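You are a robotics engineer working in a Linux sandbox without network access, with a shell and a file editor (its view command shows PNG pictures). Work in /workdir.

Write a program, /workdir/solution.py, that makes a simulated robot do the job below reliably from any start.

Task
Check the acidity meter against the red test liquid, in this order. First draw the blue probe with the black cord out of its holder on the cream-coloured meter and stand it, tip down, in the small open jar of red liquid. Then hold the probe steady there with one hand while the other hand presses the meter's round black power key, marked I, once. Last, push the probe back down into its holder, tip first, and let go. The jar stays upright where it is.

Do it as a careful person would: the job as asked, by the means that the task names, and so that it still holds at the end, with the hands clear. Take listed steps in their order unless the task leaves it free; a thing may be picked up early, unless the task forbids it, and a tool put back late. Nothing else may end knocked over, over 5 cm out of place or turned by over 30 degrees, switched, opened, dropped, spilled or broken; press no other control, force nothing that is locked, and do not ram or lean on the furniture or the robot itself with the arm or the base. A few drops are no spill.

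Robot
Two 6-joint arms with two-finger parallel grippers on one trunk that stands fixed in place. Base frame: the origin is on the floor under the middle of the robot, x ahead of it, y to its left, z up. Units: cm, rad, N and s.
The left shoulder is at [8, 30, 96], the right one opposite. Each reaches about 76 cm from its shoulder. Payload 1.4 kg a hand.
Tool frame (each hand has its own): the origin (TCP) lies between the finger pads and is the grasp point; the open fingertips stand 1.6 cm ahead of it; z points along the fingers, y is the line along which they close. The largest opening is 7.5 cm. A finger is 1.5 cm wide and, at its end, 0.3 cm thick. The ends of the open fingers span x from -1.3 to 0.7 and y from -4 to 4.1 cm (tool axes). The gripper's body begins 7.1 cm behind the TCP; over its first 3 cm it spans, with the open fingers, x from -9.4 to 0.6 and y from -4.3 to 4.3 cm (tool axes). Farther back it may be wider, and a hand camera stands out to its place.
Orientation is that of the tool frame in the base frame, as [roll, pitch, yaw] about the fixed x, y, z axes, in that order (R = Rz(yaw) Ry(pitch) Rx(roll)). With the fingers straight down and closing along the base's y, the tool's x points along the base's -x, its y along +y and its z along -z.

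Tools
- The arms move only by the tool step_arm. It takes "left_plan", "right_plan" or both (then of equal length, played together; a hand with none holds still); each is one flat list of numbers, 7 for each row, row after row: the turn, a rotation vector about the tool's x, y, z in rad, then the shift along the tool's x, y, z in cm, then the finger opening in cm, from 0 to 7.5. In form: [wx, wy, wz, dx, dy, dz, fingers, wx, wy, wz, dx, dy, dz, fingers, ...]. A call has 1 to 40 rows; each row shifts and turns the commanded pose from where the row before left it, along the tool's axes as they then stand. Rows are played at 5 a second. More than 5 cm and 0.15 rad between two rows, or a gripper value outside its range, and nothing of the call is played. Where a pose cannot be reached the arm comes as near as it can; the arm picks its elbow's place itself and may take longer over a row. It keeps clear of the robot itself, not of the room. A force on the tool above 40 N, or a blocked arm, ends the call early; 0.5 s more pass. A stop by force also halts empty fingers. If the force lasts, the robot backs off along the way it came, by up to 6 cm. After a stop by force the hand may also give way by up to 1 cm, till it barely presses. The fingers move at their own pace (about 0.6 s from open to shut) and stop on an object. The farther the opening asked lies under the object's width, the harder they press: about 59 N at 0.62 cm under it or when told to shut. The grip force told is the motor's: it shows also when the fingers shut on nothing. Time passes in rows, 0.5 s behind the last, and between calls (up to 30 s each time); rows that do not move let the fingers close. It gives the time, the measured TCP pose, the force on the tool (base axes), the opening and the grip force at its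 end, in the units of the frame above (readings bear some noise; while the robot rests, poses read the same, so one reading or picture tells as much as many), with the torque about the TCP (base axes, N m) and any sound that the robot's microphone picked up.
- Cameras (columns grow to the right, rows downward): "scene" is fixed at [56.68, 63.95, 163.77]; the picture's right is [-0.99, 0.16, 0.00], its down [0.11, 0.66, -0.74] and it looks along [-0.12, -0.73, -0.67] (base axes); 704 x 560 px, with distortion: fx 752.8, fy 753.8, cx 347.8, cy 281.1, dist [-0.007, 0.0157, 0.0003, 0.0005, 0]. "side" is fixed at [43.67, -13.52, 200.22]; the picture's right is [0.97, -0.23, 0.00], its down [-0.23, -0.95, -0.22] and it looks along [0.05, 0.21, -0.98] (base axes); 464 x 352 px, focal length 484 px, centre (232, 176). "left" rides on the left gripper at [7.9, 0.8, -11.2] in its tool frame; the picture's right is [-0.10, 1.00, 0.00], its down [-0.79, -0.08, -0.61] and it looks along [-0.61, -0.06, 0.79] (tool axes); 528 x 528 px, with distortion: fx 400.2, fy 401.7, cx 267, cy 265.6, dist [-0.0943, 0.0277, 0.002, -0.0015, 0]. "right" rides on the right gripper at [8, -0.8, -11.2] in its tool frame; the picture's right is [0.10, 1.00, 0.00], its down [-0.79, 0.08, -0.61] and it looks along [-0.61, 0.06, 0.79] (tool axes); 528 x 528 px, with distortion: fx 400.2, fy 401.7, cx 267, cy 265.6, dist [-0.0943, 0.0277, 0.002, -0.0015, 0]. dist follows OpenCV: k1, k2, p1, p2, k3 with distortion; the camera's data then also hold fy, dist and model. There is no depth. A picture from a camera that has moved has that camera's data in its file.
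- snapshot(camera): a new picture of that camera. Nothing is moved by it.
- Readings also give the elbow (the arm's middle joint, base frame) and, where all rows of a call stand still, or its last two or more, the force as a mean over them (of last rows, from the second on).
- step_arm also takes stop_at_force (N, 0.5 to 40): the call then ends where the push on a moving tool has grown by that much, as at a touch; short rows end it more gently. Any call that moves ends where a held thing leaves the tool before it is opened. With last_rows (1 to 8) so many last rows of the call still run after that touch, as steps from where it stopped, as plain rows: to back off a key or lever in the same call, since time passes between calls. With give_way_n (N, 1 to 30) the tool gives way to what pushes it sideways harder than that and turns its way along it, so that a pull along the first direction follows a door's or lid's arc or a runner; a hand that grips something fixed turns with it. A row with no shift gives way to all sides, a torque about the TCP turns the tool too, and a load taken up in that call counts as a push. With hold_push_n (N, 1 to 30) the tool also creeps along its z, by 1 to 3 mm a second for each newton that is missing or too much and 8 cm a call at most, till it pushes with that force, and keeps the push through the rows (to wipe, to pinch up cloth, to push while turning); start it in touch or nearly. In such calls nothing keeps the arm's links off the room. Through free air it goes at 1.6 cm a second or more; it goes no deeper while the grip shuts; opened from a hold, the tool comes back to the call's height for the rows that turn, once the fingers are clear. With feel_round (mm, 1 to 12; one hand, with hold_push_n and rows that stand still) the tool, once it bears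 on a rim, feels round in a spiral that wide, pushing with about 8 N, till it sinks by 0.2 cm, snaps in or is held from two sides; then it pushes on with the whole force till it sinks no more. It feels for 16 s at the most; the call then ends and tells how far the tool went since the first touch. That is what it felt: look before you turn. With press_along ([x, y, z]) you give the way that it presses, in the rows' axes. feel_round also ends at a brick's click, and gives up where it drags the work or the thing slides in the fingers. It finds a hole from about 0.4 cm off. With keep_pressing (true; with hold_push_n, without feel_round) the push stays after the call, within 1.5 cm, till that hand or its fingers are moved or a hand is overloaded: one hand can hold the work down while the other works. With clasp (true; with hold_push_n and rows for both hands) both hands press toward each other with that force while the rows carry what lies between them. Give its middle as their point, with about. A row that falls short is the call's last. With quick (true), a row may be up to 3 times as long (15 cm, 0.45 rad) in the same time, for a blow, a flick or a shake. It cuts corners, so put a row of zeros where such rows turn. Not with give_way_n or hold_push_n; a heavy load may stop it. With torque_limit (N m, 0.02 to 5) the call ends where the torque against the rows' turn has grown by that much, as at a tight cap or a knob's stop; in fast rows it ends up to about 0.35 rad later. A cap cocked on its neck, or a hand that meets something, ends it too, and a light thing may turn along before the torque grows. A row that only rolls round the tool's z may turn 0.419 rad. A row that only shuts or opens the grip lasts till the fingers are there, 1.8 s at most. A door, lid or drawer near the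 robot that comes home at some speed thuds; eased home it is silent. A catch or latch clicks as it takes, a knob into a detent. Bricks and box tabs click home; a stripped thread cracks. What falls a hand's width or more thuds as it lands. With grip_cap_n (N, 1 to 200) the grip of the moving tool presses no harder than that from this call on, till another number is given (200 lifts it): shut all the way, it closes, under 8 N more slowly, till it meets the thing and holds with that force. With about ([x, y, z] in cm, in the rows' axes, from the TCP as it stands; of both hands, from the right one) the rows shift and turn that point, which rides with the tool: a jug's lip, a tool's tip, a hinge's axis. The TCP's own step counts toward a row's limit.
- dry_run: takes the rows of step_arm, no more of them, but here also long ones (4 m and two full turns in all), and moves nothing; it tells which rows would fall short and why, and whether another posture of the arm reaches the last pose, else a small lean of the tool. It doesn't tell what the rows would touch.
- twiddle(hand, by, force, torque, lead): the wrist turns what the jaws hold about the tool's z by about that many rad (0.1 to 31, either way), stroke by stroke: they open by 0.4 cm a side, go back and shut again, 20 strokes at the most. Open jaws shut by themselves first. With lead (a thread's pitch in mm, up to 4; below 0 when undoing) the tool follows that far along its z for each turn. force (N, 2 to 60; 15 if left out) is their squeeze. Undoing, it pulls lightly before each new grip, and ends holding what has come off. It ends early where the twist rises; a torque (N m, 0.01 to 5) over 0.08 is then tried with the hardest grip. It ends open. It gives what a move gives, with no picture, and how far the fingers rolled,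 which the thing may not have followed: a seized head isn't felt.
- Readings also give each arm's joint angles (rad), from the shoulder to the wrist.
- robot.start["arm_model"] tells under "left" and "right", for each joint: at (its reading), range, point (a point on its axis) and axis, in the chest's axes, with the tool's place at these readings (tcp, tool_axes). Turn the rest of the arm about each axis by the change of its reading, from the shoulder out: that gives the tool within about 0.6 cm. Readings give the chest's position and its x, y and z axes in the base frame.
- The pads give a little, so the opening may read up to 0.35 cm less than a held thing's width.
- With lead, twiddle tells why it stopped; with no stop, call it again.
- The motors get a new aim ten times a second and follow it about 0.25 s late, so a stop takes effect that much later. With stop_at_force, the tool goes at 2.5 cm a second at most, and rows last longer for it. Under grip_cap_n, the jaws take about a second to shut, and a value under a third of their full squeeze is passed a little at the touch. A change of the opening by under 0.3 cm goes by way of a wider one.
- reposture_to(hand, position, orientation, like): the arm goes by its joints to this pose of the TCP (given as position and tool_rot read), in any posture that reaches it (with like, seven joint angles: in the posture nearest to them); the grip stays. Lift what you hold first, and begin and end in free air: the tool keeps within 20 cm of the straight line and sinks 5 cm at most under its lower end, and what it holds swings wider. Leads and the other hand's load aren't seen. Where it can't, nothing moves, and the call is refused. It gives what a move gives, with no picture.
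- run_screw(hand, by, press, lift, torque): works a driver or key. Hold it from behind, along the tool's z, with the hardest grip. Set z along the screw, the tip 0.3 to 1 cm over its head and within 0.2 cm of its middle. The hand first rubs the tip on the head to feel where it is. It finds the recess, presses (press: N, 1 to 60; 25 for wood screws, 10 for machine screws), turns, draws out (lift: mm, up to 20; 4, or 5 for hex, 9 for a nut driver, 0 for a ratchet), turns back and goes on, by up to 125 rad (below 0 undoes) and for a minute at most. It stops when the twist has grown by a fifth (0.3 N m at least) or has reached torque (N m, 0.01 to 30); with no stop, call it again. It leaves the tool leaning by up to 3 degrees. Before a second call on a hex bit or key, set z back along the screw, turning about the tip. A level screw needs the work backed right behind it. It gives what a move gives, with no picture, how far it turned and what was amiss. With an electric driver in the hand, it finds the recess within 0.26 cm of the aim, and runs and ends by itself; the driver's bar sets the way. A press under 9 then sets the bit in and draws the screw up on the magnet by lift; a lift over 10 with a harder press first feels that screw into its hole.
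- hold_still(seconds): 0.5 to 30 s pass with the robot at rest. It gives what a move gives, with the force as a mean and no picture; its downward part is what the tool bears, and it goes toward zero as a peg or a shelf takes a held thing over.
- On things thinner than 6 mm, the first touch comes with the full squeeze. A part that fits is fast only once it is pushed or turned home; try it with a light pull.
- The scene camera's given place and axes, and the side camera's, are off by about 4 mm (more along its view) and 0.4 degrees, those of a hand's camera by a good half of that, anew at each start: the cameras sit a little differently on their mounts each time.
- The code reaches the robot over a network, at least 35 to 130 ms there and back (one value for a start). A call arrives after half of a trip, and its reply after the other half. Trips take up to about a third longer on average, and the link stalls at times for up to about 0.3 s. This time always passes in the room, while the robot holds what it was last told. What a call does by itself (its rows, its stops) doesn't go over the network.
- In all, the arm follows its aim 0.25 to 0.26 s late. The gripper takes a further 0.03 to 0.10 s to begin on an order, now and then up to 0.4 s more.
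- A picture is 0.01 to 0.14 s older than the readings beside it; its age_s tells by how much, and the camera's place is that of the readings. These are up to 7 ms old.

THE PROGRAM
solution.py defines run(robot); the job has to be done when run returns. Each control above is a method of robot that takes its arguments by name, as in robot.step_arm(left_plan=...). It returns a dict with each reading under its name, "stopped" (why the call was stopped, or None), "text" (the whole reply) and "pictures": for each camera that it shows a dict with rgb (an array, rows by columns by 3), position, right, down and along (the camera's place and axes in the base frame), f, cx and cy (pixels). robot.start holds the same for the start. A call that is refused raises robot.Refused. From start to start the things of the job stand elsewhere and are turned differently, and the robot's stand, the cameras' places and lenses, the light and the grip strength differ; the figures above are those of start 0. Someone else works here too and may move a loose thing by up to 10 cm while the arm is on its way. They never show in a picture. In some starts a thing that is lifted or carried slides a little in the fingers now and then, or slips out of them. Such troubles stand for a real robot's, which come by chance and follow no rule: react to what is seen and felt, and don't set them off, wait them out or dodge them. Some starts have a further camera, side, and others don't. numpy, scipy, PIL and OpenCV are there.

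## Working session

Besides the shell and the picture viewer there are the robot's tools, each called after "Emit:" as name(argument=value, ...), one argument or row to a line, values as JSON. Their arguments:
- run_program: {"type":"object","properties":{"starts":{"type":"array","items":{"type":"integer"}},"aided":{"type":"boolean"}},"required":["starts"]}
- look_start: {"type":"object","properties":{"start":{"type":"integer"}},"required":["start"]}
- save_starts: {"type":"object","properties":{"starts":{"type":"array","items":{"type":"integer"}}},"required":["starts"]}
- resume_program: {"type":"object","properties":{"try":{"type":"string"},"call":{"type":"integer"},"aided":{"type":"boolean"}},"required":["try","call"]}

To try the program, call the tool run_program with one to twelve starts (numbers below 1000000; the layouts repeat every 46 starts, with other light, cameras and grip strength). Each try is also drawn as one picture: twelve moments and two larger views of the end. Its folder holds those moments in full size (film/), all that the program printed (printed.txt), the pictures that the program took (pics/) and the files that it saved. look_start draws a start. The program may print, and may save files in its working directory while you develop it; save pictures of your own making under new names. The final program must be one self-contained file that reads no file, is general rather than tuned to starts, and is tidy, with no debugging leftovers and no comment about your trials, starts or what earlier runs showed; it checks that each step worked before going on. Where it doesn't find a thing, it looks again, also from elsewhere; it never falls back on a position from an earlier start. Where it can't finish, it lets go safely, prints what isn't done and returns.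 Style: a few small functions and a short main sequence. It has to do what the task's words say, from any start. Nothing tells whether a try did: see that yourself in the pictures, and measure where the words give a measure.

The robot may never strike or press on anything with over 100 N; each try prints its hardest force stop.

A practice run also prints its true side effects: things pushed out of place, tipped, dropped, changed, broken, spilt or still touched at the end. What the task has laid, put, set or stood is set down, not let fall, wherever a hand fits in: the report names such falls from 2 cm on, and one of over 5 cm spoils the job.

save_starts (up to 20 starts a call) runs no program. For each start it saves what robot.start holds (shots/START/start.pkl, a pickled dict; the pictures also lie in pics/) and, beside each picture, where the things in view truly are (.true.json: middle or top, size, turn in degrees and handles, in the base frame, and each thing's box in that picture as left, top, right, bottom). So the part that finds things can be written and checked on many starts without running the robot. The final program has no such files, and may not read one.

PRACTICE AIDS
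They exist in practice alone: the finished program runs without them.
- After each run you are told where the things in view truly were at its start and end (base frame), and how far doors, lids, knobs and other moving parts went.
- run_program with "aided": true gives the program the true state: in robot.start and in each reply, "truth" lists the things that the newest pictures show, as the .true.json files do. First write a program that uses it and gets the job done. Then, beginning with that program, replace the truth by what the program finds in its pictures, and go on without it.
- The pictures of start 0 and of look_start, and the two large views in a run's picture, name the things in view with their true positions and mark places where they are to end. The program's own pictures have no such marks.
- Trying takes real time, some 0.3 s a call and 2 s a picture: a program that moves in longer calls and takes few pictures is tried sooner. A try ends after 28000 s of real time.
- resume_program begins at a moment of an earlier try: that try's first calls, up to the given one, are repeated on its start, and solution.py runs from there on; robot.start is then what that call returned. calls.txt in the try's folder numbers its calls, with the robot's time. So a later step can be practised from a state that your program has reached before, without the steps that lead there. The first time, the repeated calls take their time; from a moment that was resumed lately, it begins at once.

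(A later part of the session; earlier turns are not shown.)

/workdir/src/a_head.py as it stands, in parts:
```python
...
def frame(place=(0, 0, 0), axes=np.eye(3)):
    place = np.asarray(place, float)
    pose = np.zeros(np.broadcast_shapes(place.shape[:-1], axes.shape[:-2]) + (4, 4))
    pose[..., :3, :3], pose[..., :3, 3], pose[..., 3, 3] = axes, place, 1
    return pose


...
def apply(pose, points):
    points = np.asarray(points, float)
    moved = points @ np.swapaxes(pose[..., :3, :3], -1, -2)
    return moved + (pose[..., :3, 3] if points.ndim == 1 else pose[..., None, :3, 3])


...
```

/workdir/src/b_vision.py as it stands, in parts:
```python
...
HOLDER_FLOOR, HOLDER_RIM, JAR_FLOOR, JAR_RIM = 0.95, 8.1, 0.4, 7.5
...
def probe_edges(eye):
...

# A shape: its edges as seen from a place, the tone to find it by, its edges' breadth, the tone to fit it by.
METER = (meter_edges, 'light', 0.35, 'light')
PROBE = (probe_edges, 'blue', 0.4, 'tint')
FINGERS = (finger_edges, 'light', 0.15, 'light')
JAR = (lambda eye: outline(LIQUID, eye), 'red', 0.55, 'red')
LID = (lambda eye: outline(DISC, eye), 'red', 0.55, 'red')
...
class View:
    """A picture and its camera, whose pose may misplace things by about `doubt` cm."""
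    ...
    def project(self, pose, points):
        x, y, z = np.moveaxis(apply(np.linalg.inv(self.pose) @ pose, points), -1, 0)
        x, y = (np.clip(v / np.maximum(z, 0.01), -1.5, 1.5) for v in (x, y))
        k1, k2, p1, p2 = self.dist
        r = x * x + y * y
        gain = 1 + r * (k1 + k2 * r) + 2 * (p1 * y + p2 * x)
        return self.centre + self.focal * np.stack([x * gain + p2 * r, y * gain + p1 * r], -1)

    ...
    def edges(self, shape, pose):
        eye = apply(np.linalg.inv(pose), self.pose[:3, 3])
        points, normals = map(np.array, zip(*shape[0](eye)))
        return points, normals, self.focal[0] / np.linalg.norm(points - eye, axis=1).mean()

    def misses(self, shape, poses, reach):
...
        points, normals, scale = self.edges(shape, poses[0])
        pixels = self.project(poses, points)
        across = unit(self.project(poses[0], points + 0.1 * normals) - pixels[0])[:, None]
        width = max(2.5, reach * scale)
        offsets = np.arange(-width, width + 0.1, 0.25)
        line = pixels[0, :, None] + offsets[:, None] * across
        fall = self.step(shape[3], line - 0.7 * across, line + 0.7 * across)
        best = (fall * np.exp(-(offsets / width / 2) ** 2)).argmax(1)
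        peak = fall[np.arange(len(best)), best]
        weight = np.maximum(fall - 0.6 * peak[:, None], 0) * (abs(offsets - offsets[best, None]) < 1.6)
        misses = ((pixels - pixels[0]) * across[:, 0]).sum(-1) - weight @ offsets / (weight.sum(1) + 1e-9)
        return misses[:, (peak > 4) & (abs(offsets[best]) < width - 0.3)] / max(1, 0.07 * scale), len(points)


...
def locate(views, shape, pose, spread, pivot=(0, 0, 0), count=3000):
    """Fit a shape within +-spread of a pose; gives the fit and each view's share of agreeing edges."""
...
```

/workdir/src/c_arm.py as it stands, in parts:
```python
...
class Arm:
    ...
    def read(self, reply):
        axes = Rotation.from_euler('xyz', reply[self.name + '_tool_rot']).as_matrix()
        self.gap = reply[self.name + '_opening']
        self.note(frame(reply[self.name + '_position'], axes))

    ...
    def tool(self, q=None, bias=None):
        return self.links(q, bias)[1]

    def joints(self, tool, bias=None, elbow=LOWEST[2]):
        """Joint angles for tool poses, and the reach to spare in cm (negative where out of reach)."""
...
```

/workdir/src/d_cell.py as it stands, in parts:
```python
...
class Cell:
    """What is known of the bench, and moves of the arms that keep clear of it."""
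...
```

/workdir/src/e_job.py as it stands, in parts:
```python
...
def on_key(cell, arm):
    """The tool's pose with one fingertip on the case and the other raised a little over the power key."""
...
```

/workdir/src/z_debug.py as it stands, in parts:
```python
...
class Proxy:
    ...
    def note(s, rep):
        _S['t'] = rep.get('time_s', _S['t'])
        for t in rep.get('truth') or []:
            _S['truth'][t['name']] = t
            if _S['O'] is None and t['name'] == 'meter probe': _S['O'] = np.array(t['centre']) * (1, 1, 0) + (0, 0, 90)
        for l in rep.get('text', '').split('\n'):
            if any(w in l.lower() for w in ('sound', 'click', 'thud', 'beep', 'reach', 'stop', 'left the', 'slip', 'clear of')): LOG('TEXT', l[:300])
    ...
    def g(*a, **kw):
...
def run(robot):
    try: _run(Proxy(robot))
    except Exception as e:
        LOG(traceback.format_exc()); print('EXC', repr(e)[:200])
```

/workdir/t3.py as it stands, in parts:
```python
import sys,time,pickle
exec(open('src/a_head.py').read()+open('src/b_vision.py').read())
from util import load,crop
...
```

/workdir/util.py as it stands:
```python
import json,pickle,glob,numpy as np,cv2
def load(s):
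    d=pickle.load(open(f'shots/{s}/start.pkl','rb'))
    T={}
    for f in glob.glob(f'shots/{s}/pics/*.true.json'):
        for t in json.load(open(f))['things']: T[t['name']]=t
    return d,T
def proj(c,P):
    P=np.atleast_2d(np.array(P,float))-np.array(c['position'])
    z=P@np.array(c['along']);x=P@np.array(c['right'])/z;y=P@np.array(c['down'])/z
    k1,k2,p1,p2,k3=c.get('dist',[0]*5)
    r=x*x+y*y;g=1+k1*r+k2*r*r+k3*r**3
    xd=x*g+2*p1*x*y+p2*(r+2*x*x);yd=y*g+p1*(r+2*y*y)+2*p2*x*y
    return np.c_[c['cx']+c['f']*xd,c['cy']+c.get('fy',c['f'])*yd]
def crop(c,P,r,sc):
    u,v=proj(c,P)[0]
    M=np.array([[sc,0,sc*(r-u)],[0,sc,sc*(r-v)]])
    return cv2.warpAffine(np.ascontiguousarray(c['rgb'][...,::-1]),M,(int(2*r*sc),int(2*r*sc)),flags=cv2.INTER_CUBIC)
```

```bash
cd /workdir
for r in 026_start3 027_start99; do awk '/hover/{f=1} /put_back/{f=0} f&&/choose/' runs/$r/log.txt | sed 's/  */ /g' | head -2; grep "calib right" runs/$r/log.txt | tail -1| sed 's/  */ /g' ; done
cat > t14.py <<'E'
import sys
exec(''.join(open(f'src/{p}.py').read() for p in['a_head','b_vision','c_arm','d_cell','e_job']))
from util import load
np.set_printoptions(precision=2,suppress=True,linewidth=200)
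class R: pass
def mk(s,err):
    r=R(); r.start,T=load(s); c=Cell(r)
    c.meter=frame(np.array(T['meter probe']['centre'])*[1,1,0]+[0,0,90]); c.jar=frame(np.array(T['red buffer jar']['centre'])*[1,1,0]+[0,0,90]); c.probe=c.meter@frame(HOLDER_FLOOR*Z)
    for a in (c.left,c.right): a.bias[6]=err; a.note(a.tool(a.home,np.zeros(9)))
    return c
if __name__=='__main__':
    seen={}
    for s in range(46):
        T=load(s)[1]; seen.setdefault(tuple(T['meter probe']['centre'][:2]),[]).append(s)
    for k,v in sorted(seen.items()):
        c=mk(v[0],0); o=[]
        for a in (c.left,c.right):
            o.append(np.linalg.norm(np.r_[np.hypot(*(c.meter[:2,3]-a.base[:2]))-2,7.25]))
        try: p=on_key(c,c.right); sp=c.right.joints(p)[1]; pit=np.degrees(np.arcsin(-p[2,2]))
        except Trouble: sp=pit=np.nan
        print(k,len(v),'cap dist',np.round(o,1),'key spare %.1f pitch %.0f'%(sp,pit))
E
python t14.py
```

```text
 88 192 choose r [-0.23 -0. -0.02] cost 38.9 gap 0.8 spare 0.2
 93 202 choose r [-0.2 -0. -0.25] cost 88.9 gap 0.7 spare -0.2
127 236 calib right [0.67] before [-0.11 -0.05 -0.01] [ 0.7 0.7 -1.8 0.8 -0.2 -1.1] [-0.81 -0.74 0.15]
100 204 choose r [-0.23 -0. -0.02] cost 29.2 gap 0.8 spare 0.8
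104 209 choose r [-0.23 -0. -0.02] cost 30.6 gap 0.8 spare 0.7
136 243 calib right [0.64] before [0.06 0.06 0.17] [ 0.6 1.3 -1. 2.7 1.1 0.8] [0.67 0.09 0.32]
(68.5, -22.4) 1 cap dist [79.9 61.4] key spare 11.5 pitch 29
(68.5, -12.4) 7 cap dist [73.9 63.3] key spare 10.8 pitch 29
(68.5, -7.4) 1 cap dist [71.2 64.9] key spare 9.9 pitch 29
(68.5, -2.4) 9 cap dist [68.8 66.7] key spare 8.2 pitch 29
(68.5, 2.6) 1 cap dist [66.6 68.9] key spare 6.1 pitch 29
(68.5, 7.6) 8 cap dist [64.8 71.3] key spare 3.5 pitch 30
(73.5, -7.4) 11 cap dist [75.5 69.6] key spare 5.1 pitch 29
(73.5, -2.4) 3 cap dist [73.2 71.3] key spare 3.8 pitch 29
(73.5, 2.6) 1 cap dist [71.2 73.3] key spare 1.9 pitch 29
(78.5, -2.4) 4 cap dist [77.7 75.9] key spare 0.3 pitch 26
```

```bash
cd /workdir
cat > fitset.py <<'E'
import sys,glob,json,pickle
exec(''.join(open(f'src/{p}.py').read() for p in['a_head','b_vision']))
np.set_printoptions(precision=2,suppress=True,linewidth=200)
def pic(f):
    d=json.load(open(f[:-4]+'.json')); d['rgb']=cv2.imread(f)[...,::-1].copy(); return d
def cases(run):
    fs=[f for f in sorted(glob.glob(run+'/pics/*.png')) if '/000_' not in f]
    for f in pickle.load(open(run+'/fits.pkl','rb')):
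        if f['truth'] is None: continue
        vs=[]
        for d in f['views']:
            v=View(pic(fs[d['tag']]),0); v.pose=d['pose']; v.doubt=d['doubt']; v.file=fs[d['tag']]; vs.append(v)
        m0=f.setdefault('first',None)
        f['true']=np.array(f['truth']['centre'])-f['O']+f['m0']; f['vs']=vs; f['run']=run
        c=f['true']-f['m0']; near=np.linalg.norm(apply(f['guess'],7.5*Z)-f['true'])<4.5
        held=f['pivot']>10
        f['kind']='absent' if not near else ('held ' if held else 'stand ')+('free' if c[2]>15 else 'holder' if np.hypot(*c[:2])<3 else 'jar')
        yield f
def report(fit,runs='runs/029*',worst=4):
    from multiprocessing import Pool
    global _one
    def _one(run):
        out=[]
        for f in cases(run):
            p,sh=fit(f); out.append((f['kind'],run[5:8]+'_'+run.split('start')[1],f['n'],apply(p,7.5*Z)-f['true'],np.degrees(np.arccos(min(1,p[2,2])))-f['truth'].get('tilt',0),sh))
        return out
    with Pool(2) as p: R=sum(p.map(_one,sorted(sum((glob.glob(r) for r in runs.split()),[]))),[])
    for k in sorted({r[0] for r in R}):
        rs=[r for r in R if r[0]==k]
        if k=='absent': print(k,len(rs),'max share',np.sort([r[5].max() for r in rs])[-4:],'sum',np.sort([r[5].sum() for r in rs])[-4:]); continue
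        e=np.array([r[3] for r in rs]); xy=np.hypot(e[:,0],e[:,1]); t=abs(np.array([r[4] for r in rs]))
        print(k.ljust(12),len(rs),'xy',np.percentile(xy,[50,90,100]),'z',np.percentile(abs(e[:,2]),[50,90,100]),'tilt',np.percentile(t,[50,90,100]).round(1),'min max-share %.2f'%min(r[5].max() for r in rs))
        for r in sorted(rs,key=lambda r:-np.linalg.norm(r[3]))[:worst]:
            if np.linalg.norm(r[3])>0.55: print('      ',r[1],r[2],r[3],round(r[4]),r[5])
    return R
if __name__=='__main__':
    report(lambda f:locate(f['vs'],PROBE,f['guess'],f['spread'],f['pivot']*Z,6000))
E
export OMP_NUM_THREADS=1 OPENBLAS_NUM_THREADS=1; time python fitset.py
```

```text
absent 17 max share [0.12 0.15 0.17 0.35] sum [0.15 0.17 0.19 0.38]
held free    70 xy [0.14 0.35 0.9 ] z [0.06 0.17 0.26] tilt [0.4 1.  1.9] min max-share 0.77
       029_170 103 [0.83 0.35 0.14] 2 [0.54 0.79 0.08]
       029_145 107 [-0.49  0.08  0.26] 0 [0.58 0.98 0.27]
held holder  18 xy [0.07 0.21 0.65] z [0.03 0.07 0.14] tilt [0.5 1.3 3.4] min max-share 0.40
       029_103 178 [ 0.56 -0.34 -0.03] 3 [0.38 0.44 0.15]
held jar     11 xy [0.28 0.84 0.9 ] z [0.04 0.27 0.32] tilt [0.6 3.1 6.7] min max-share 0.58
       029_103 141 [ 0.65 -0.62 -0.27] 1 [0.56 0.65 0.29]
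       029_114 57 [0.34 0.76 0.02] 3 [0.31 0.83 0.54]
       029_164 55 [ 0.55  0.19 -0.18] 1 [0.56 0.79 0.04]
stand holder 24 xy [0.11 0.25 0.62] z [0.05 0.15 0.23] tilt [0.4 1.1 9.1] min max-share 0.40
       029_145 33 [-0.5   0.37 -0.1 ] 1 [0.38 0.4  0.15]
stand jar    17 xy [0.27 0.64 0.72] z [0.12 0.42 0.51] tilt [ 1.7 15.9 28.6] min max-share 0.42
       029_103 204 [-0.47 -0.54 -0.42] 29 [0.92]
       029_103 205 [-0.47 -0.53 -0.41] 28 [0.92]
       029_145 82 [-0.58  0.11  0.51] 0 [0.54 0.65 0.04]
       029_145 91 [-0.41  0.06  0.42] -4 [0.23 0.73 0.06]
real	0m12.094s
user	0m19.986s
sys	0m1.095s
```

```bash
cd /workdir; cat > fitshow.py <<'E'
from fitset import *
def show(items,fit,out='m.png'):
    rows=[]
    for run,n,k in items:
        f=[f for f in cases('runs/'+run) if f['n']==n][k]; p,sh=fit(f); row=[]
        print(run,n,f['kind'],'guess err',apply(f['guess'],7.5*Z)-f['true'],'fit err',apply(p,7.5*Z)-f['true'],sh,[v.doubt for v in f['vs']])
        for v in f['vs']:
            im=cv2.imread(v.file); c=v.project(np.eye(4),f['true'][None])[0]; pts,_,sc=v.edges(PROBE,p); h=min(9*sc,264)
            c=np.clip(c,h,np.array(im.shape[1::-1])-h); g=150/h; M=np.array([[g,0,150-g*c[0]],[0,g,150-g*c[1]]])
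            o=cv2.warpAffine(im,M,(300,300),flags=cv2.INTER_CUBIC)
            for q in v.project(p,pts)@M[:,:2].T+M[:,2]: cv2.circle(o,tuple(int(round(x)) for x in q),1,(0,255,255),-1)
            row.append(o)
        rows.append(np.vstack(row[:3]))
    cv2.imwrite(out,np.hstack(rows))
if __name__=='__main__':
    fit=lambda f:locate(f['vs'],PROBE,f['guess'],f['spread'],f['pivot']*Z,6000)
    import io,contextlib
    with contextlib.redirect_stdout(io.StringIO()): R=report(fit)
    a=max([r for r in R if r[0]=='absent'],key=lambda r:r[5].max()); print(a)
    show([('029_start170',103,0),('029_start103',178,0),('029_start103',141,0),('029_start145',33,0),(a[1].replace('_','_start'),a[2],0)],fit)
E
export OMP_NUM_THREADS=1 OPENBLAS_NUM_THREADS=1; python fitshow.py
```

```text
('absent', '029_103', 63, array([12.63, -5.29,  0.37]), np.float64(0.5758028198970341), array([0.02, 0.35, 0.  ]))
029_start170 103 held free guess err [0.05 0.59 0.2 ] fit err [0.83 0.35 0.14] [0.54 0.79 0.08] [0.2, 0.05, 0.07]
029_start103 178 held holder guess err [-0.03 -0.21 -0.02] fit err [ 0.56 -0.33 -0.03] [0.38 0.44 0.15] [0.2, 0.05, 0.07]
029_start103 141 held jar guess err [ 0.18 -0.13  0.16] fit err [ 0.65 -0.62 -0.26] [0.56 0.67 0.31] [0.2, 0.05, 0.07]
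029_start145 33 stand holder guess err [-0.    0.   -0.05] fit err [-0.5   0.37 -0.1 ] [0.38 0.4  0.17] [0.03, 0.05, 0.07]
029_start103 63 absent guess err [13.4  -4.5   0.55] fit err [13.32 -3.8   0.07] [0.   0.04 0.  ] [0.2, 0.05, 0.07]
```

View /workdir/m.png

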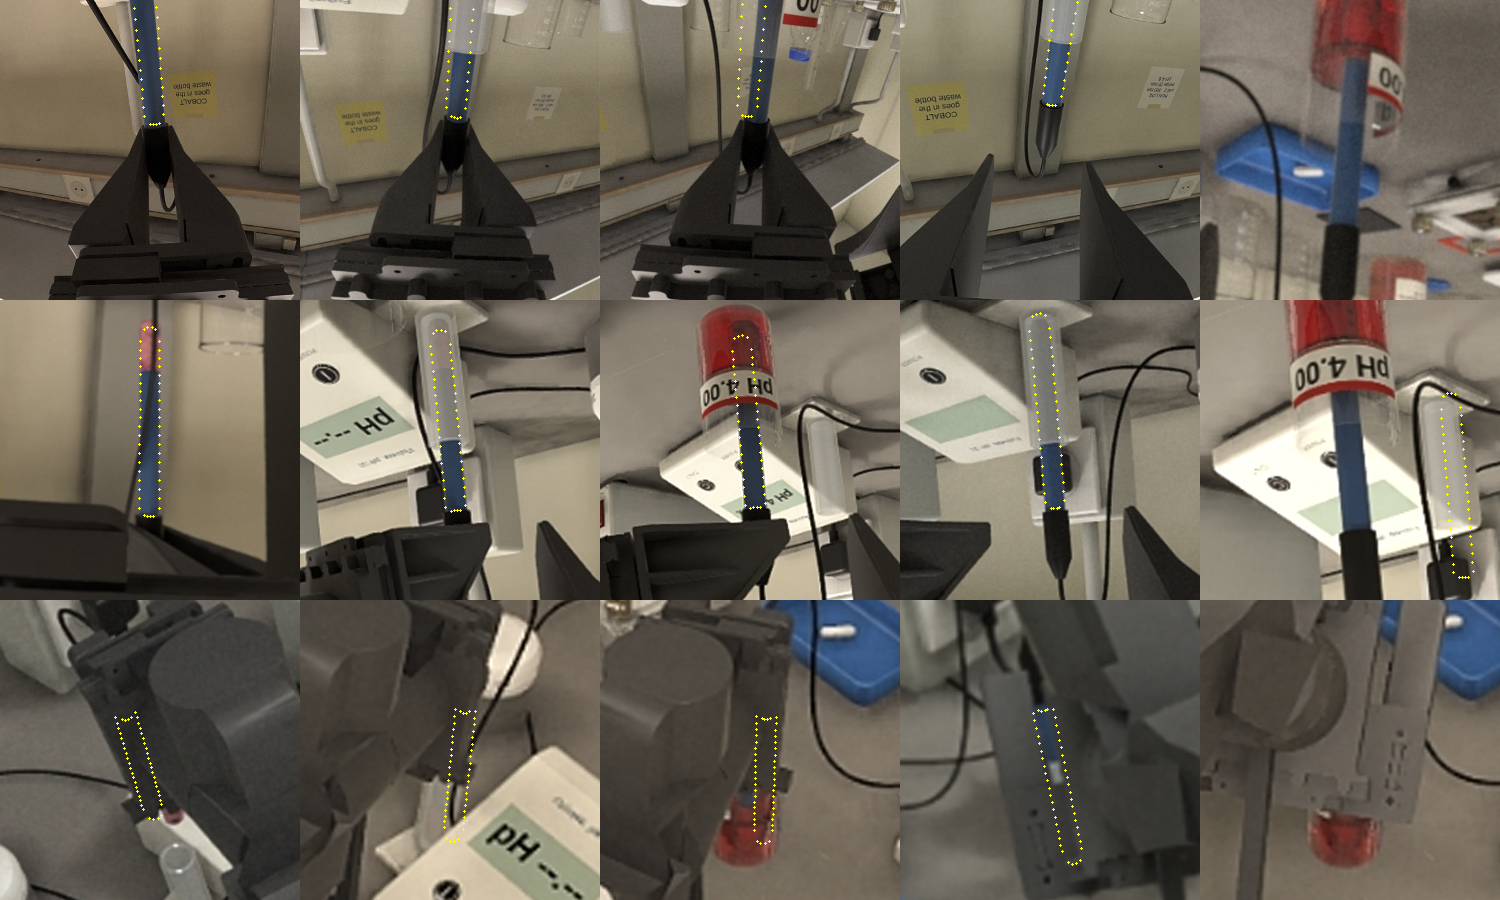

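```bash
cd /workdir; python - <<'E'
s=open('src/b_vision.py').read()
s=s.replace("(peak > 4) &","(peak > shape[4]) &")
s=s.replace("the tone to fit it by.\nMETER = (meter_edges, 'light', 0.35, 'light')","the tone to fit it by,\n# and the least step in that tone which counts as an edge.\nMETER = (meter_edges, 'light', 0.35, 'light', 4)")
s=s.replace("0.4, 'tint')","0.4, 'tint', 4)").replace("0.15, 'light')","0.15, 'light', 4)").replace("0.55, 'red')","0.55, 'red', 4)")
open('src/b_vision.py','w').write(s)
E
cat > t15.py <<'E'
from fitset import *
import fitset
def mk(tone,thr,drop=0):
    P=(probe_edges,tone,0.4,'tint',thr)
    def fit(f):
        p,sh=locate(f['vs'],P,f['guess'],f['spread'],f['pivot']*Z,6000)
        keep=[v for v,s in zip(f['vs'],sh) if s>=drop]
        if 0<len(keep)<len(sh): p,sh=locate(keep,P,f['guess'],f['spread'],f['pivot']*Z,6000)
        return p,sh
    return fit
for a in (('blue',8),('blue',12),('blue',8,0.2)):
    print('==',a); report(mk(*a),worst=2)
E
export OMP_NUM_THREADS=1 OPENBLAS_NUM_THREADS=1; time python t15.py
```

```text
== ('blue', 8)
absent 17 max share [0.   0.   0.02 0.12] sum [0.   0.   0.02 0.12]
held free    70 xy [0.14 0.32 0.58] z [0.06 0.24 0.28] tilt [0.5 0.9 1.5] min max-share 0.77
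       029_167 45 [0.3  0.48 0.26] 0 [0.46 0.98 0.85]
       029_167 55 [0.27 0.51 0.17] 0 [0.46 0.96 0.9 ]
held holder  18 xy [0.08 0.22 0.31] z [0.05 0.1  0.25] tilt [0.5 0.7 1.4] min max-share 0.35
held jar     11 xy [0.3  0.58 0.91] z [0.2  0.33 0.38] tilt [0.5 0.9 3. ] min max-share 0.50
       029_103 53 [ 0.62 -0.67 -0.2 ] 3 [0.42 0.58 0.17]
       029_103 141 [ 0.42 -0.39 -0.2 ] 1 [0.46 0.54 0.  ]
stand holder 24 xy [0.11 0.21 0.61] z [0.05 0.11 0.15] tilt [0.3 0.9 1.1] min max-share 0.35
       029_145 33 [-0.49  0.36 -0.11] 1 [0.35 0.35 0.15]
stand jar    17 xy [0.29 0.64 0.72] z [0.12 0.48 0.5 ] tilt [ 0.5 12.6 28.6] min max-share 0.42
       029_103 204 [-0.47 -0.54 -0.42] 29 [0.92]
       029_103 205 [-0.47 -0.53 -0.41] 28 [0.92]
== ('blue', 12)
absent 17 max share [0.   0.   0.   0.12] sum [0.   0.   0.   0.12]
held free    70 xy [0.15 0.35 0.58] z [0.06 0.25 0.34] tilt [0.5 0.9 1.5] min max-share 0.69
       029_167 45 [0.33 0.48 0.28] 0 [0.42 0.98 0.33]
       029_167 55 [0.3  0.48 0.26] 0 [0.42 0.92 0.54]
held holder  18 xy [0.1  0.25 0.3 ] z [0.05 1.39 1.43] tilt [0.4 1.1 2.2] min max-share 0.21
       029_103 254 [-0.12 -0.05 -1.43] 0 [0.38 0.67 0.38]
       029_103 258 [ 0.18 -0.16 -1.39] 0 [0.17 0.21 0.  ]
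held jar     11 xy [0.27 0.38 0.66] z [0.38 1.73 2.06] tilt [0.6 1.6 2.6] min max-share 0.23
       029_103 76 [ 0.07  0.12 -2.06] 2 [0.12 0.23 0.  ]
       029_103 53 [ 0.42 -0.51 -1.73] 3 [0.27 0.38 0.06]
stand holder 24 xy [0.11 0.22 0.62] z [0.05 0.1  0.15] tilt [0.3 0.7 1.4] min max-share 0.29
       029_145 33 [-0.51  0.36 -0.1 ] 0 [0.27 0.29 0.15]
stand jar    17 xy [0.29 0.65 0.72] z [0.12 0.29 0.42] tilt [ 0.7 12.7 28.6] min max-share 0.35
       029_103 204 [-0.47 -0.54 -0.42] 29 [0.92]
       029_103 205 [-0.47 -0.53 -0.41] 28 [0.85]
== ('blue', 8, 0.2)
absent 17 max share [0.   0.   0.02 0.12] sum [0.   0.   0.02 0.12]
held free    70 xy [0.14 0.31 0.58] z [0.07 0.24 0.72] tilt [0.5 0.9 1.5] min max-share 0.77
       029_145 107 [-0.22  0.22  0.72] 0 [0.54 0.83]
       029_167 45 [0.3  0.48 0.26] 0 [0.46 0.98 0.85]
held holder  18 xy [0.1  0.26 0.31] z [0.05 0.09 0.2 ] tilt [0.4 0.8 1.2] min max-share 0.35
held jar     11 xy [0.28 0.39 0.49] z [0.12 0.31 0.33] tilt [0.6 0.9 1.1] min max-share 0.52
stand holder 24 xy [0.11 0.2  0.61] z [0.05 0.13 0.15] tilt [0.4 0.9 1.2] min max-share 0.35
       029_145 33 [-0.49  0.36 -0.13] 0 [0.33 0.35]
stand jar    17 xy [0.29 0.62 0.71] z [0.12 0.48 0.51] tilt [ 0.5 12.5 28.4] min max-share 0.42
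       029_103 205 [-0.47 -0.53 -0.41] 28 [0.92]
       029_103 204 [-0.46 -0.53 -0.41] 28 [0.88]
real	0m36.613s
user	1m2.037s
sys	0m2.312s
```

```bash
cd /workdir; cat > t16.py <<'E'
from fitset import *
import fitset as F
def edges_notip(k):
    def e(eye):
        E=probe_edges(eye); return E[:40]+E[41::2]*k+E[40::2]*0
    return e
c0=F.contrast
def run(name,coarse,prior=0):
    P=(probe_edges,'blue',0.4,'tint',8)
    def con(views,shape,pose,pivot=(0,0,0)):
        ss=[c0(views,c,pose,pivot) for c in coarse]
        return lambda x:sum(s(x) for s in ss)/len(ss)-prior*(x[:,2]/2.5)**2
    F.contrast=con
    def fit(f):
        rng=np.random.default_rng(f['n']); g=f['guess']
        if f['pivot']>10: g=g@frame(rng.uniform(-1,1,3)*[.4,.3,2.0])
        p,sh=locate(f['vs'],P,g,f['spread'],f['pivot']*Z,6000)
        keep=[v for v,s in zip(f['vs'],sh) if s>=0.2]
        if 0<len(keep)<len(sh): p,sh=locate(keep,P,g,f['spread'],f['pivot']*Z,6000)
        return p,sh
    import io,contextlib
    with contextlib.redirect_stdout(io.StringIO()): R=report(fit)
    e=np.array([r[3] for r in R if r[0].startswith('held')]); print(name,'z',np.sort(abs(e[:,2]))[-8:],'xy',np.sort(np.hypot(e[:,0],e[:,1]))[-4:],[(r[0][5:],r[1][4:],r[2]) for r in R if r[0].startswith('held') and abs(r[3][2])>.6])
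B=(probe_edges,'blue',0.4); T=(probe_edges,'tint',0.4)
run('blue',[B]); run('tint',[T]); run('both',[B,T]); run('notip1',[(edges_notip(1),'blue',0.4)]); run('notip3',[(edges_notip(3),'blue',0.4)]); run('notip3+T',[(edges_notip(3),'blue',0.4),T])
E
export OMP_NUM_THREADS=1 OPENBLAS_NUM_THREADS=1; time python t16.py
```

```text
blue z [0.26 0.26 0.27 0.27 0.29 0.31 0.41 0.72] xy [0.51 0.51 0.57 0.58] [('free', '145', 107)]
tint z [0.26 0.26 0.27 0.29 0.36 0.45 1.16 1.36] xy [0.51 0.58 0.58 0.73] [('holder', '114', 174), ('holder', '145', 188)]
both z [0.25 0.26 0.27 0.29 0.31 0.36 0.43 0.59] xy [0.57 0.58 0.76 0.9 ] []
notip1 z [0.25 0.25 0.26 0.26 0.27 0.29 0.31 0.4 ] xy [0.51 0.51 0.57 0.58] []
notip3 z [0.25 0.25 0.26 0.26 0.27 0.29 0.3  0.41] xy [0.51 0.52 0.57 0.58] []
notip3+T z [0.25 0.25 0.26 0.27 0.29 0.3  0.44 0.52] xy [0.51 0.57 0.58 0.78] []
real	1m45.060s
user	2m54.632s
sys	0m4.407s
```

```bash
cd /workdir && wc -l src/*.py && cat src/a_head.py && cat src/b_vision.py
```

```text
   79 src/a_head.py
  198 src/b_vision.py
  179 src/c_arm.py
  178 src/d_cell.py
  380 src/e_job.py
   92 src/z_debug.py
 1106 total
"""Check the acidity meter: probe into the red liquid, power key, probe back into its holder.

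Lengths are in cm and poses are 4x4 matrices in the base frame. The meter's frame has its origin
on the bench under the holder, x towards the meter's back and z up. The probe's frame has its
origin at the tip and z towards the cord.
"""
from contextlib import suppress

import cv2
import numpy as np
from scipy.optimize import least_squares
from scipy.spatial.distance import cdist
from scipy.spatial.transform import Rotation

X, Y, Z = np.eye(3)
BENCH = 90.0
RANDOM = np.random.default_rng(0)


class Trouble(Exception):
    """A step did not work."""


# ---------------------------------------------------------------- geometry

def unit(v):
    return v / np.maximum(np.linalg.norm(v, axis=-1, keepdims=True), 1e-9)


def frame(place=(0, 0, 0), axes=np.eye(3)):
    place = np.asarray(place, float)
    pose = np.zeros(np.broadcast_shapes(place.shape[:-1], axes.shape[:-2]) + (4, 4))
    pose[..., :3, :3], pose[..., :3, 3], pose[..., 3, 3] = axes, place, 1
    return pose


def turn(vector):
    return frame(axes=Rotation.from_rotvec(vector).as_matrix())


def about(axis, angle):
    """Rotation about a coordinate axis, for any array of angles."""
    k, angle = np.cross(np.eye(3), axis), np.asarray(angle)[..., None, None]
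    return frame(axes=np.eye(3) + np.sin(angle) * k + (1 - np.cos(angle)) * (k @ k))


def nudge(x, pivot=(0, 0, 0)):
    """Shift x[:3] and rotation vector x[3:6] about a pivot."""
    return frame(x[..., :3] + pivot) @ turn(x[..., 3:6]) @ frame(np.negative(pivot))


def offset(pose, goal):
    """The nudge that takes a pose to a goal."""
    step = np.linalg.inv(pose) @ goal
    return np.r_[step[:3, 3], Rotation.from_matrix(step[:3, :3]).as_rotvec()]


def apply(pose, points):
    points = np.asarray(points, float)
    moved = points @ np.swapaxes(pose[..., :3, :3], -1, -2)
    return moved + (pose[..., :3, 3] if points.ndim == 1 else pose[..., None, :3, 3])


def ring(radius, count=24):
    angle = np.arange(count) * 2 * np.pi / count
    return radius * (np.outer(np.cos(angle), X) + np.outer(np.sin(angle), Y))


def search(cost, spread, count=600, rounds=7):
    """The offset within +-spread of least cost, found by sampling ever closer to the best ones."""
    tries = RANDOM.uniform(-1, 1, (count, len(spread)))
    tries[0] = 0
    for k in range(rounds):
        costs = np.concatenate([cost(part * spread) for part in np.array_split(tries, len(tries) // 500 + 1)])
        best = tries[np.argsort(costs)[:15]]
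        fresh = np.repeat(best, 20, axis=0) + RANDOM.normal(size=(300, len(spread))) * 0.25 * 0.6 ** k
        tries = np.vstack([best, np.clip(fresh, -1, 1)])
    return best[0] * spread


# ---------------------------------------------------------------- shapes of the things

FACE = frame((-4.03, -5.1, 3.45)) @ about(Y, -0.376)  # on the power key, z out of the sloped face
CASE = np.array([(x, y, z) for y in (-2.14, -13.09)
                 for x, z in ((-6.91, 0.7), (-6.91, 2.15), (4.96, 6.84), (6.79, 6.84), (6.79, 0.7))])
DISPLAY = apply(FACE, [(x, y, 0.03) for x in (2.96, 6.53) for y in (1.48, -6.48)])
KEYS = [apply(FACE, ring(0.8, 14) + y * Y) for y in (0, -5)]
LIQUID = np.vstack([ring(1.9) + z * Z for z in (0.3, 3.8)])
DISC = np.vstack([ring(2.6) + z * Z for z in (0.0, 1.4)])
FINGER = np.array([[(-3.2, 3.82, -1.7), (-1.25, 3.71, 0.6), (-0.2, 3.79, 1.7)],
                   [(0.75, 3.88, 1.7), (0.75, 4.31, -0.9), (0.75, 4.64, -2.0)]])  # edges of an open finger
SHAFT, COLLAR, GRIP = 0.565, 11.0, 12.3  # radius, and heights of the black cap's edge and middle
HOLDER_FLOOR, HOLDER_RIM, JAR_FLOOR, JAR_RIM = 0.95, 8.1, 0.4, 7.5


def border(line, eye, inside, sign=1):
    """Points along a line of a body's silhouette, with outward normals (inward if sign is -1)."""
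    edges = []
    for a, b in zip(line, line[1:]):
        normal, count = unit(np.cross(b - a, a - eye)), int(np.linalg.norm(b - a) / 0.7) + 1
        normal *= sign * np.sign(normal @ (a - inside))
        edges += [(a + (b - a) * (k + 0.5) / count, normal) for k in range(count)]
    return edges


def outline(corners, eye, sign=1):
    middle = corners.mean(0)
    along = unit(middle - eye)
    across = unit(np.cross(Z, along))
    flat = (corners - eye) @ np.c_[across, np.cross(along, across)] / ((corners - eye) @ along)[:, None]
    hull = cv2.convexHull(flat.astype('f4') * 1000, returnPoints=False).ravel()
    return border(corners[np.r_[hull, hull[0]]], eye, middle, sign)


def finger_edges(eye):
    return sum((border(line, eye, finger.mean((0, 1)), -1)
                for finger in (FINGER, FINGER * (1, -1, 1)) for line in finger), [])


def meter_edges(eye):
    return outline(CASE, eye) + sum((outline(part, eye, -1) for part in [DISPLAY] + KEYS), [])


def probe_edges(eye):
    side = unit(np.cross(Z, eye))
    front, down = np.cross(side, Z), unit(np.cross(side, eye - SHAFT * Z))
    edges = [(h * Z + s * SHAFT * side, s * side) for h in np.linspace(0.9, 10.6, 20) for s in (-1, 1)]
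    for angle in np.linspace(-0.7, 0.7, 4):
        normal = np.cos(angle) * down + np.sin(angle) * side
        edges.append((SHAFT * (Z + normal), normal))
        edges.append((COLLAR * Z + 0.65 * (np.cos(angle) * front + 0.6 * np.sin(angle) * side), Z))
    return edges


# A shape: its edges as seen from a place, the tone to find it by, its edges' breadth, the tone to fit it by,
# and the least step in that tone which counts as an edge.
METER = (meter_edges, 'light', 0.35, 'light', 4)
PROBE = (probe_edges, 'blue', 0.4, 'tint', 4)
FINGERS = (finger_edges, 'light', 0.15, 'light', 4)
JAR = (lambda eye: outline(LIQUID, eye), 'red', 0.55, 'red', 4)
LID = (lambda eye: outline(DISC, eye), 'red', 0.55, 'red', 4)
SURE = 0.62  # share of the meter's edges that must agree
DOUBT, TWITCHES = np.array([1.4, 1.4, 1.4, 0.15, 0.15, 0.15]), 1e-3 * np.eye(7, 6, -1)


# ---------------------------------------------------------------- seeing

class View:
    """A picture and its camera, whose pose may misplace things by about `doubt` cm."""

    def __init__(self, picture, doubt):
        r, g, b = cv2.split(cv2.GaussianBlur(picture['rgb'].astype('f4'), (0, 0), 0.7))
        self.tones = dict(light=(r + g + b) / 3, blue=np.clip(2 * b - 2.5 * r, 0, None),
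                          tint=np.maximum(b - r + 25, r - g - 10),
                          red=150 * np.log((r + 25) * (np.minimum(b, g) + 25) / (g + 25) ** 2).clip(0, None))
        axes = np.column_stack([picture[k] for k in ('right', 'down', 'along')])
        self.pose = frame(picture['position'], Rotation.from_matrix(axes).as_matrix())
        self.focal = np.array([picture['f'], picture.get('fy', picture['f'])], 'f4')
        self.centre = np.array([picture['cx'], picture['cy']], 'f4')
        self.dist = [float(k) for k in picture.get('dist', [0] * 5)[:4]]
        self.doubt = doubt

    def project(self, pose, points):
        x, y, z = np.moveaxis(apply(np.linalg.inv(self.pose) @ pose, points), -1, 0)
        x, y = (np.clip(v / np.maximum(z, 0.01), -1.5, 1.5) for v in (x, y))
        k1, k2, p1, p2 = self.dist
        r = x * x + y * y
        gain = 1 + r * (k1 + k2 * r) + 2 * (p1 * y + p2 * x)
        return self.centre + self.focal * np.stack([x * gain + p2 * r, y * gain + p1 * r], -1)

    def step(self, tone, inner, outer):
        """How much the tone falls from the inner to the outer pixels; zero outside the picture."""
        a, b = (cv2.remap(self.tones[tone], pixels.astype('f4'), None, cv2.INTER_LINEAR, borderValue=np.nan)
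                for pixels in (inner, outer))
        return np.nan_to_num(a - b)

    def edges(self, shape, pose):
        eye = apply(np.linalg.inv(pose), self.pose[:3, 3])
        points, normals = map(np.array, zip(*shape[0](eye)))
        return points, normals, self.focal[0] / np.linalg.norm(points - eye, axis=1).mean()

    def misses(self, shape, poses, reach):
        """For the edge points that show within `reach` cm of the first pose: by how many pixels (coarser ones
        from close by) each pose misses them. Also how many points were sought."""
        points, normals, scale = self.edges(shape, poses[0])
        pixels = self.project(poses, points)
        across = unit(self.project(poses[0], points + 0.1 * normals) - pixels[0])[:, None]
        width = max(2.5, reach * scale)
        offsets = np.arange(-width, width + 0.1, 0.25)
        line = pixels[0, :, None] + offsets[:, None] * across
        fall = self.step(shape[3], line - 0.7 * across, line + 0.7 * across)
        best = (fall * np.exp(-(offsets / width / 2) ** 2)).argmax(1)
        peak = fall[np.arange(len(best)), best]
        weight = np.maximum(fall - 0.6 * peak[:, None], 0) * (abs(offsets - offsets[best, None]) < 1.6)
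        misses = ((pixels - pixels[0]) * across[:, 0]).sum(-1) - weight @ offsets / (weight.sum(1) + 1e-9)
        return misses[:, (peak > shape[4]) & (abs(offsets[best]) < width - 0.3)] / max(1, 0.07 * scale), len(points)


def contrast(views, shape, pose, pivot=(0, 0, 0)):
    """Scores offsets from a pose by how well the shape's edges part the tones of the pictures."""
    models = [view.edges(shape, pose)[:2] for view in views]

    def score(x):
        poses = pose @ nudge(x, pivot)
        return np.mean([np.tanh(view.step(shape[1], view.project(poses, p - shape[2] * n),
                                          view.project(poses, p + shape[2] * n)) / 15).mean(1)
                        for view, (p, n) in zip(views, models)], axis=0)
    return score


def locate(views, shape, pose, spread, pivot=(0, 0, 0), count=3000):
    """Fit a shape within +-spread of a pose; gives the fit and each view's share of agreeing edges."""
    spread, score = np.array(spread) + 1e-6, contrast(views, shape, pose, pivot)
    # The unknowns are the shape's offset and each view's own error, all in units of their spreads.
    scales = np.concatenate([spread] + [view.doubt * DOUBT * (len(views) > 1) for view in views])
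    x = np.r_[search(lambda x: -score(x), spread, count) / spread, np.zeros(6 * len(views))]
    picks = [np.kron(np.r_[1, own], np.eye(6)) * scales for own in np.eye(len(views))]
    for reach in (0.6, 0.4, 0.3, 0.3):
        found = [view.misses(shape, pose @ nudge(pick @ x + TWITCHES, pivot), reach) for view, pick in zip(views, picks)]
        slopes = np.vstack([(m[1:] - m[0]).T / TWITCHES.max() @ pick for (m, _), pick in zip(found, picks)])
        level = np.concatenate([m[0] for m, _ in found]) - slopes @ x
        for _ in range(3):
            weighted = slopes.T / (1 + ((level + slopes @ x) / 0.8) ** 2)
            x = np.linalg.solve(weighted @ slopes + 2 * np.eye(len(x)), -weighted @ level)
    return pose @ nudge(x[:6] * spread, pivot), np.array([(abs(m[0]) < 1.2).sum() / total for m, total in found])


def register(view, meter, shift, angle):
    """Correct a view's camera pose so that it shows the meter where it is; gives the share of agreeing edges."""
    eye = apply(np.linalg.inv(meter), view.pose[:3, 3])
    seen, (share,) = locate([view], METER, meter, [shift] * 3 + [angle] * 3, eye, int(6000 * shift))
    if share > SURE:
        view.pose, view.doubt = meter @ np.linalg.inv(seen) @ view.pose, 0.05
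    return share


def find_jar(views, near, reach):
    """The pose of the jar of red liquid, within reach of a place. Flat red lids are set aside."""
    for _ in range(4):
        jar, shares = locate(views, JAR, near, [reach, reach, 0, 0, 0, 0], count=int(12 * reach ** 2))
        lid, _ = locate(views, LID, jar, [3, 3, 0, 0, 0, 0], count=300)
        as_jar, as_lid = (contrast(views, *fit)(np.zeros((1, 6)))[0] for fit in ((JAR, jar), (LID, lid)))
        if as_jar > as_lid:
            if shares.max() > 0.4 and (shares.sum() > 0.7 or np.linalg.norm(jar - near) < 0.6):
                return jar
            break
        for view in views:
            cv2.fillConvexPoly(view.tones['red'], cv2.convexHull(view.project(lid, 1.2 * DISC).astype('i4')), 0)
    raise Trouble('the jar is not to be seen')


def find_meter(views):
    """The meter's pose. It is sought by its own shape and by the blue probe in its holder."""
    fits = []
    for view in views:
        rough = locate([view], PROBE, frame((70, 0, BENCH + HOLDER_FLOOR)), [20, 35, 0, 0, 0, 0], count=20000)[0]
        fits.append(locate([view], METER, rough @ frame(-HOLDER_FLOOR * Z), [2, 2, 0, 0, 0, 1.0]))
        fits.append(locate([view], METER, frame((70, 0, BENCH)), [20, 35, 0, 0, 0, 0.8], -7 * Y, 40000))
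    meter, (share,) = max(fits, key=lambda fit: fit[1][0])
    if share < 0.5:
        raise Trouble('the meter is not to be seen')
    return meter


def see_probe(views, guess, spread, pivot):
    """The probe's pose near a guess. Of several pictures, at least two have to show it."""
    pose, shares = locate(views, PROBE, guess, spread, pivot * Z, 6000)
    if np.sort(shares)[-2:][0] < 0.15 or shares.max() < 0.25:
        raise Trouble('the probe is not to be seen')
    return pose


def strokes(view, meter):
    """How many dark strokes a line across the meter's display meets. Writing has five, the cord or a finger one."""
    grid = np.stack(np.meshgrid(np.linspace(3.9, 5.6, 16), np.linspace(-6.1, 1.1, 110), 0), -1)[:, :, 0]
    light = cv2.remap(view.tones['light'], view.project(meter @ FACE, grid).astype('f4'), None, cv2.INTER_LINEAR)
    return np.diff(light < 0.7 * np.percentile(light, 75), axis=0).sum(0).mean() / 2
```

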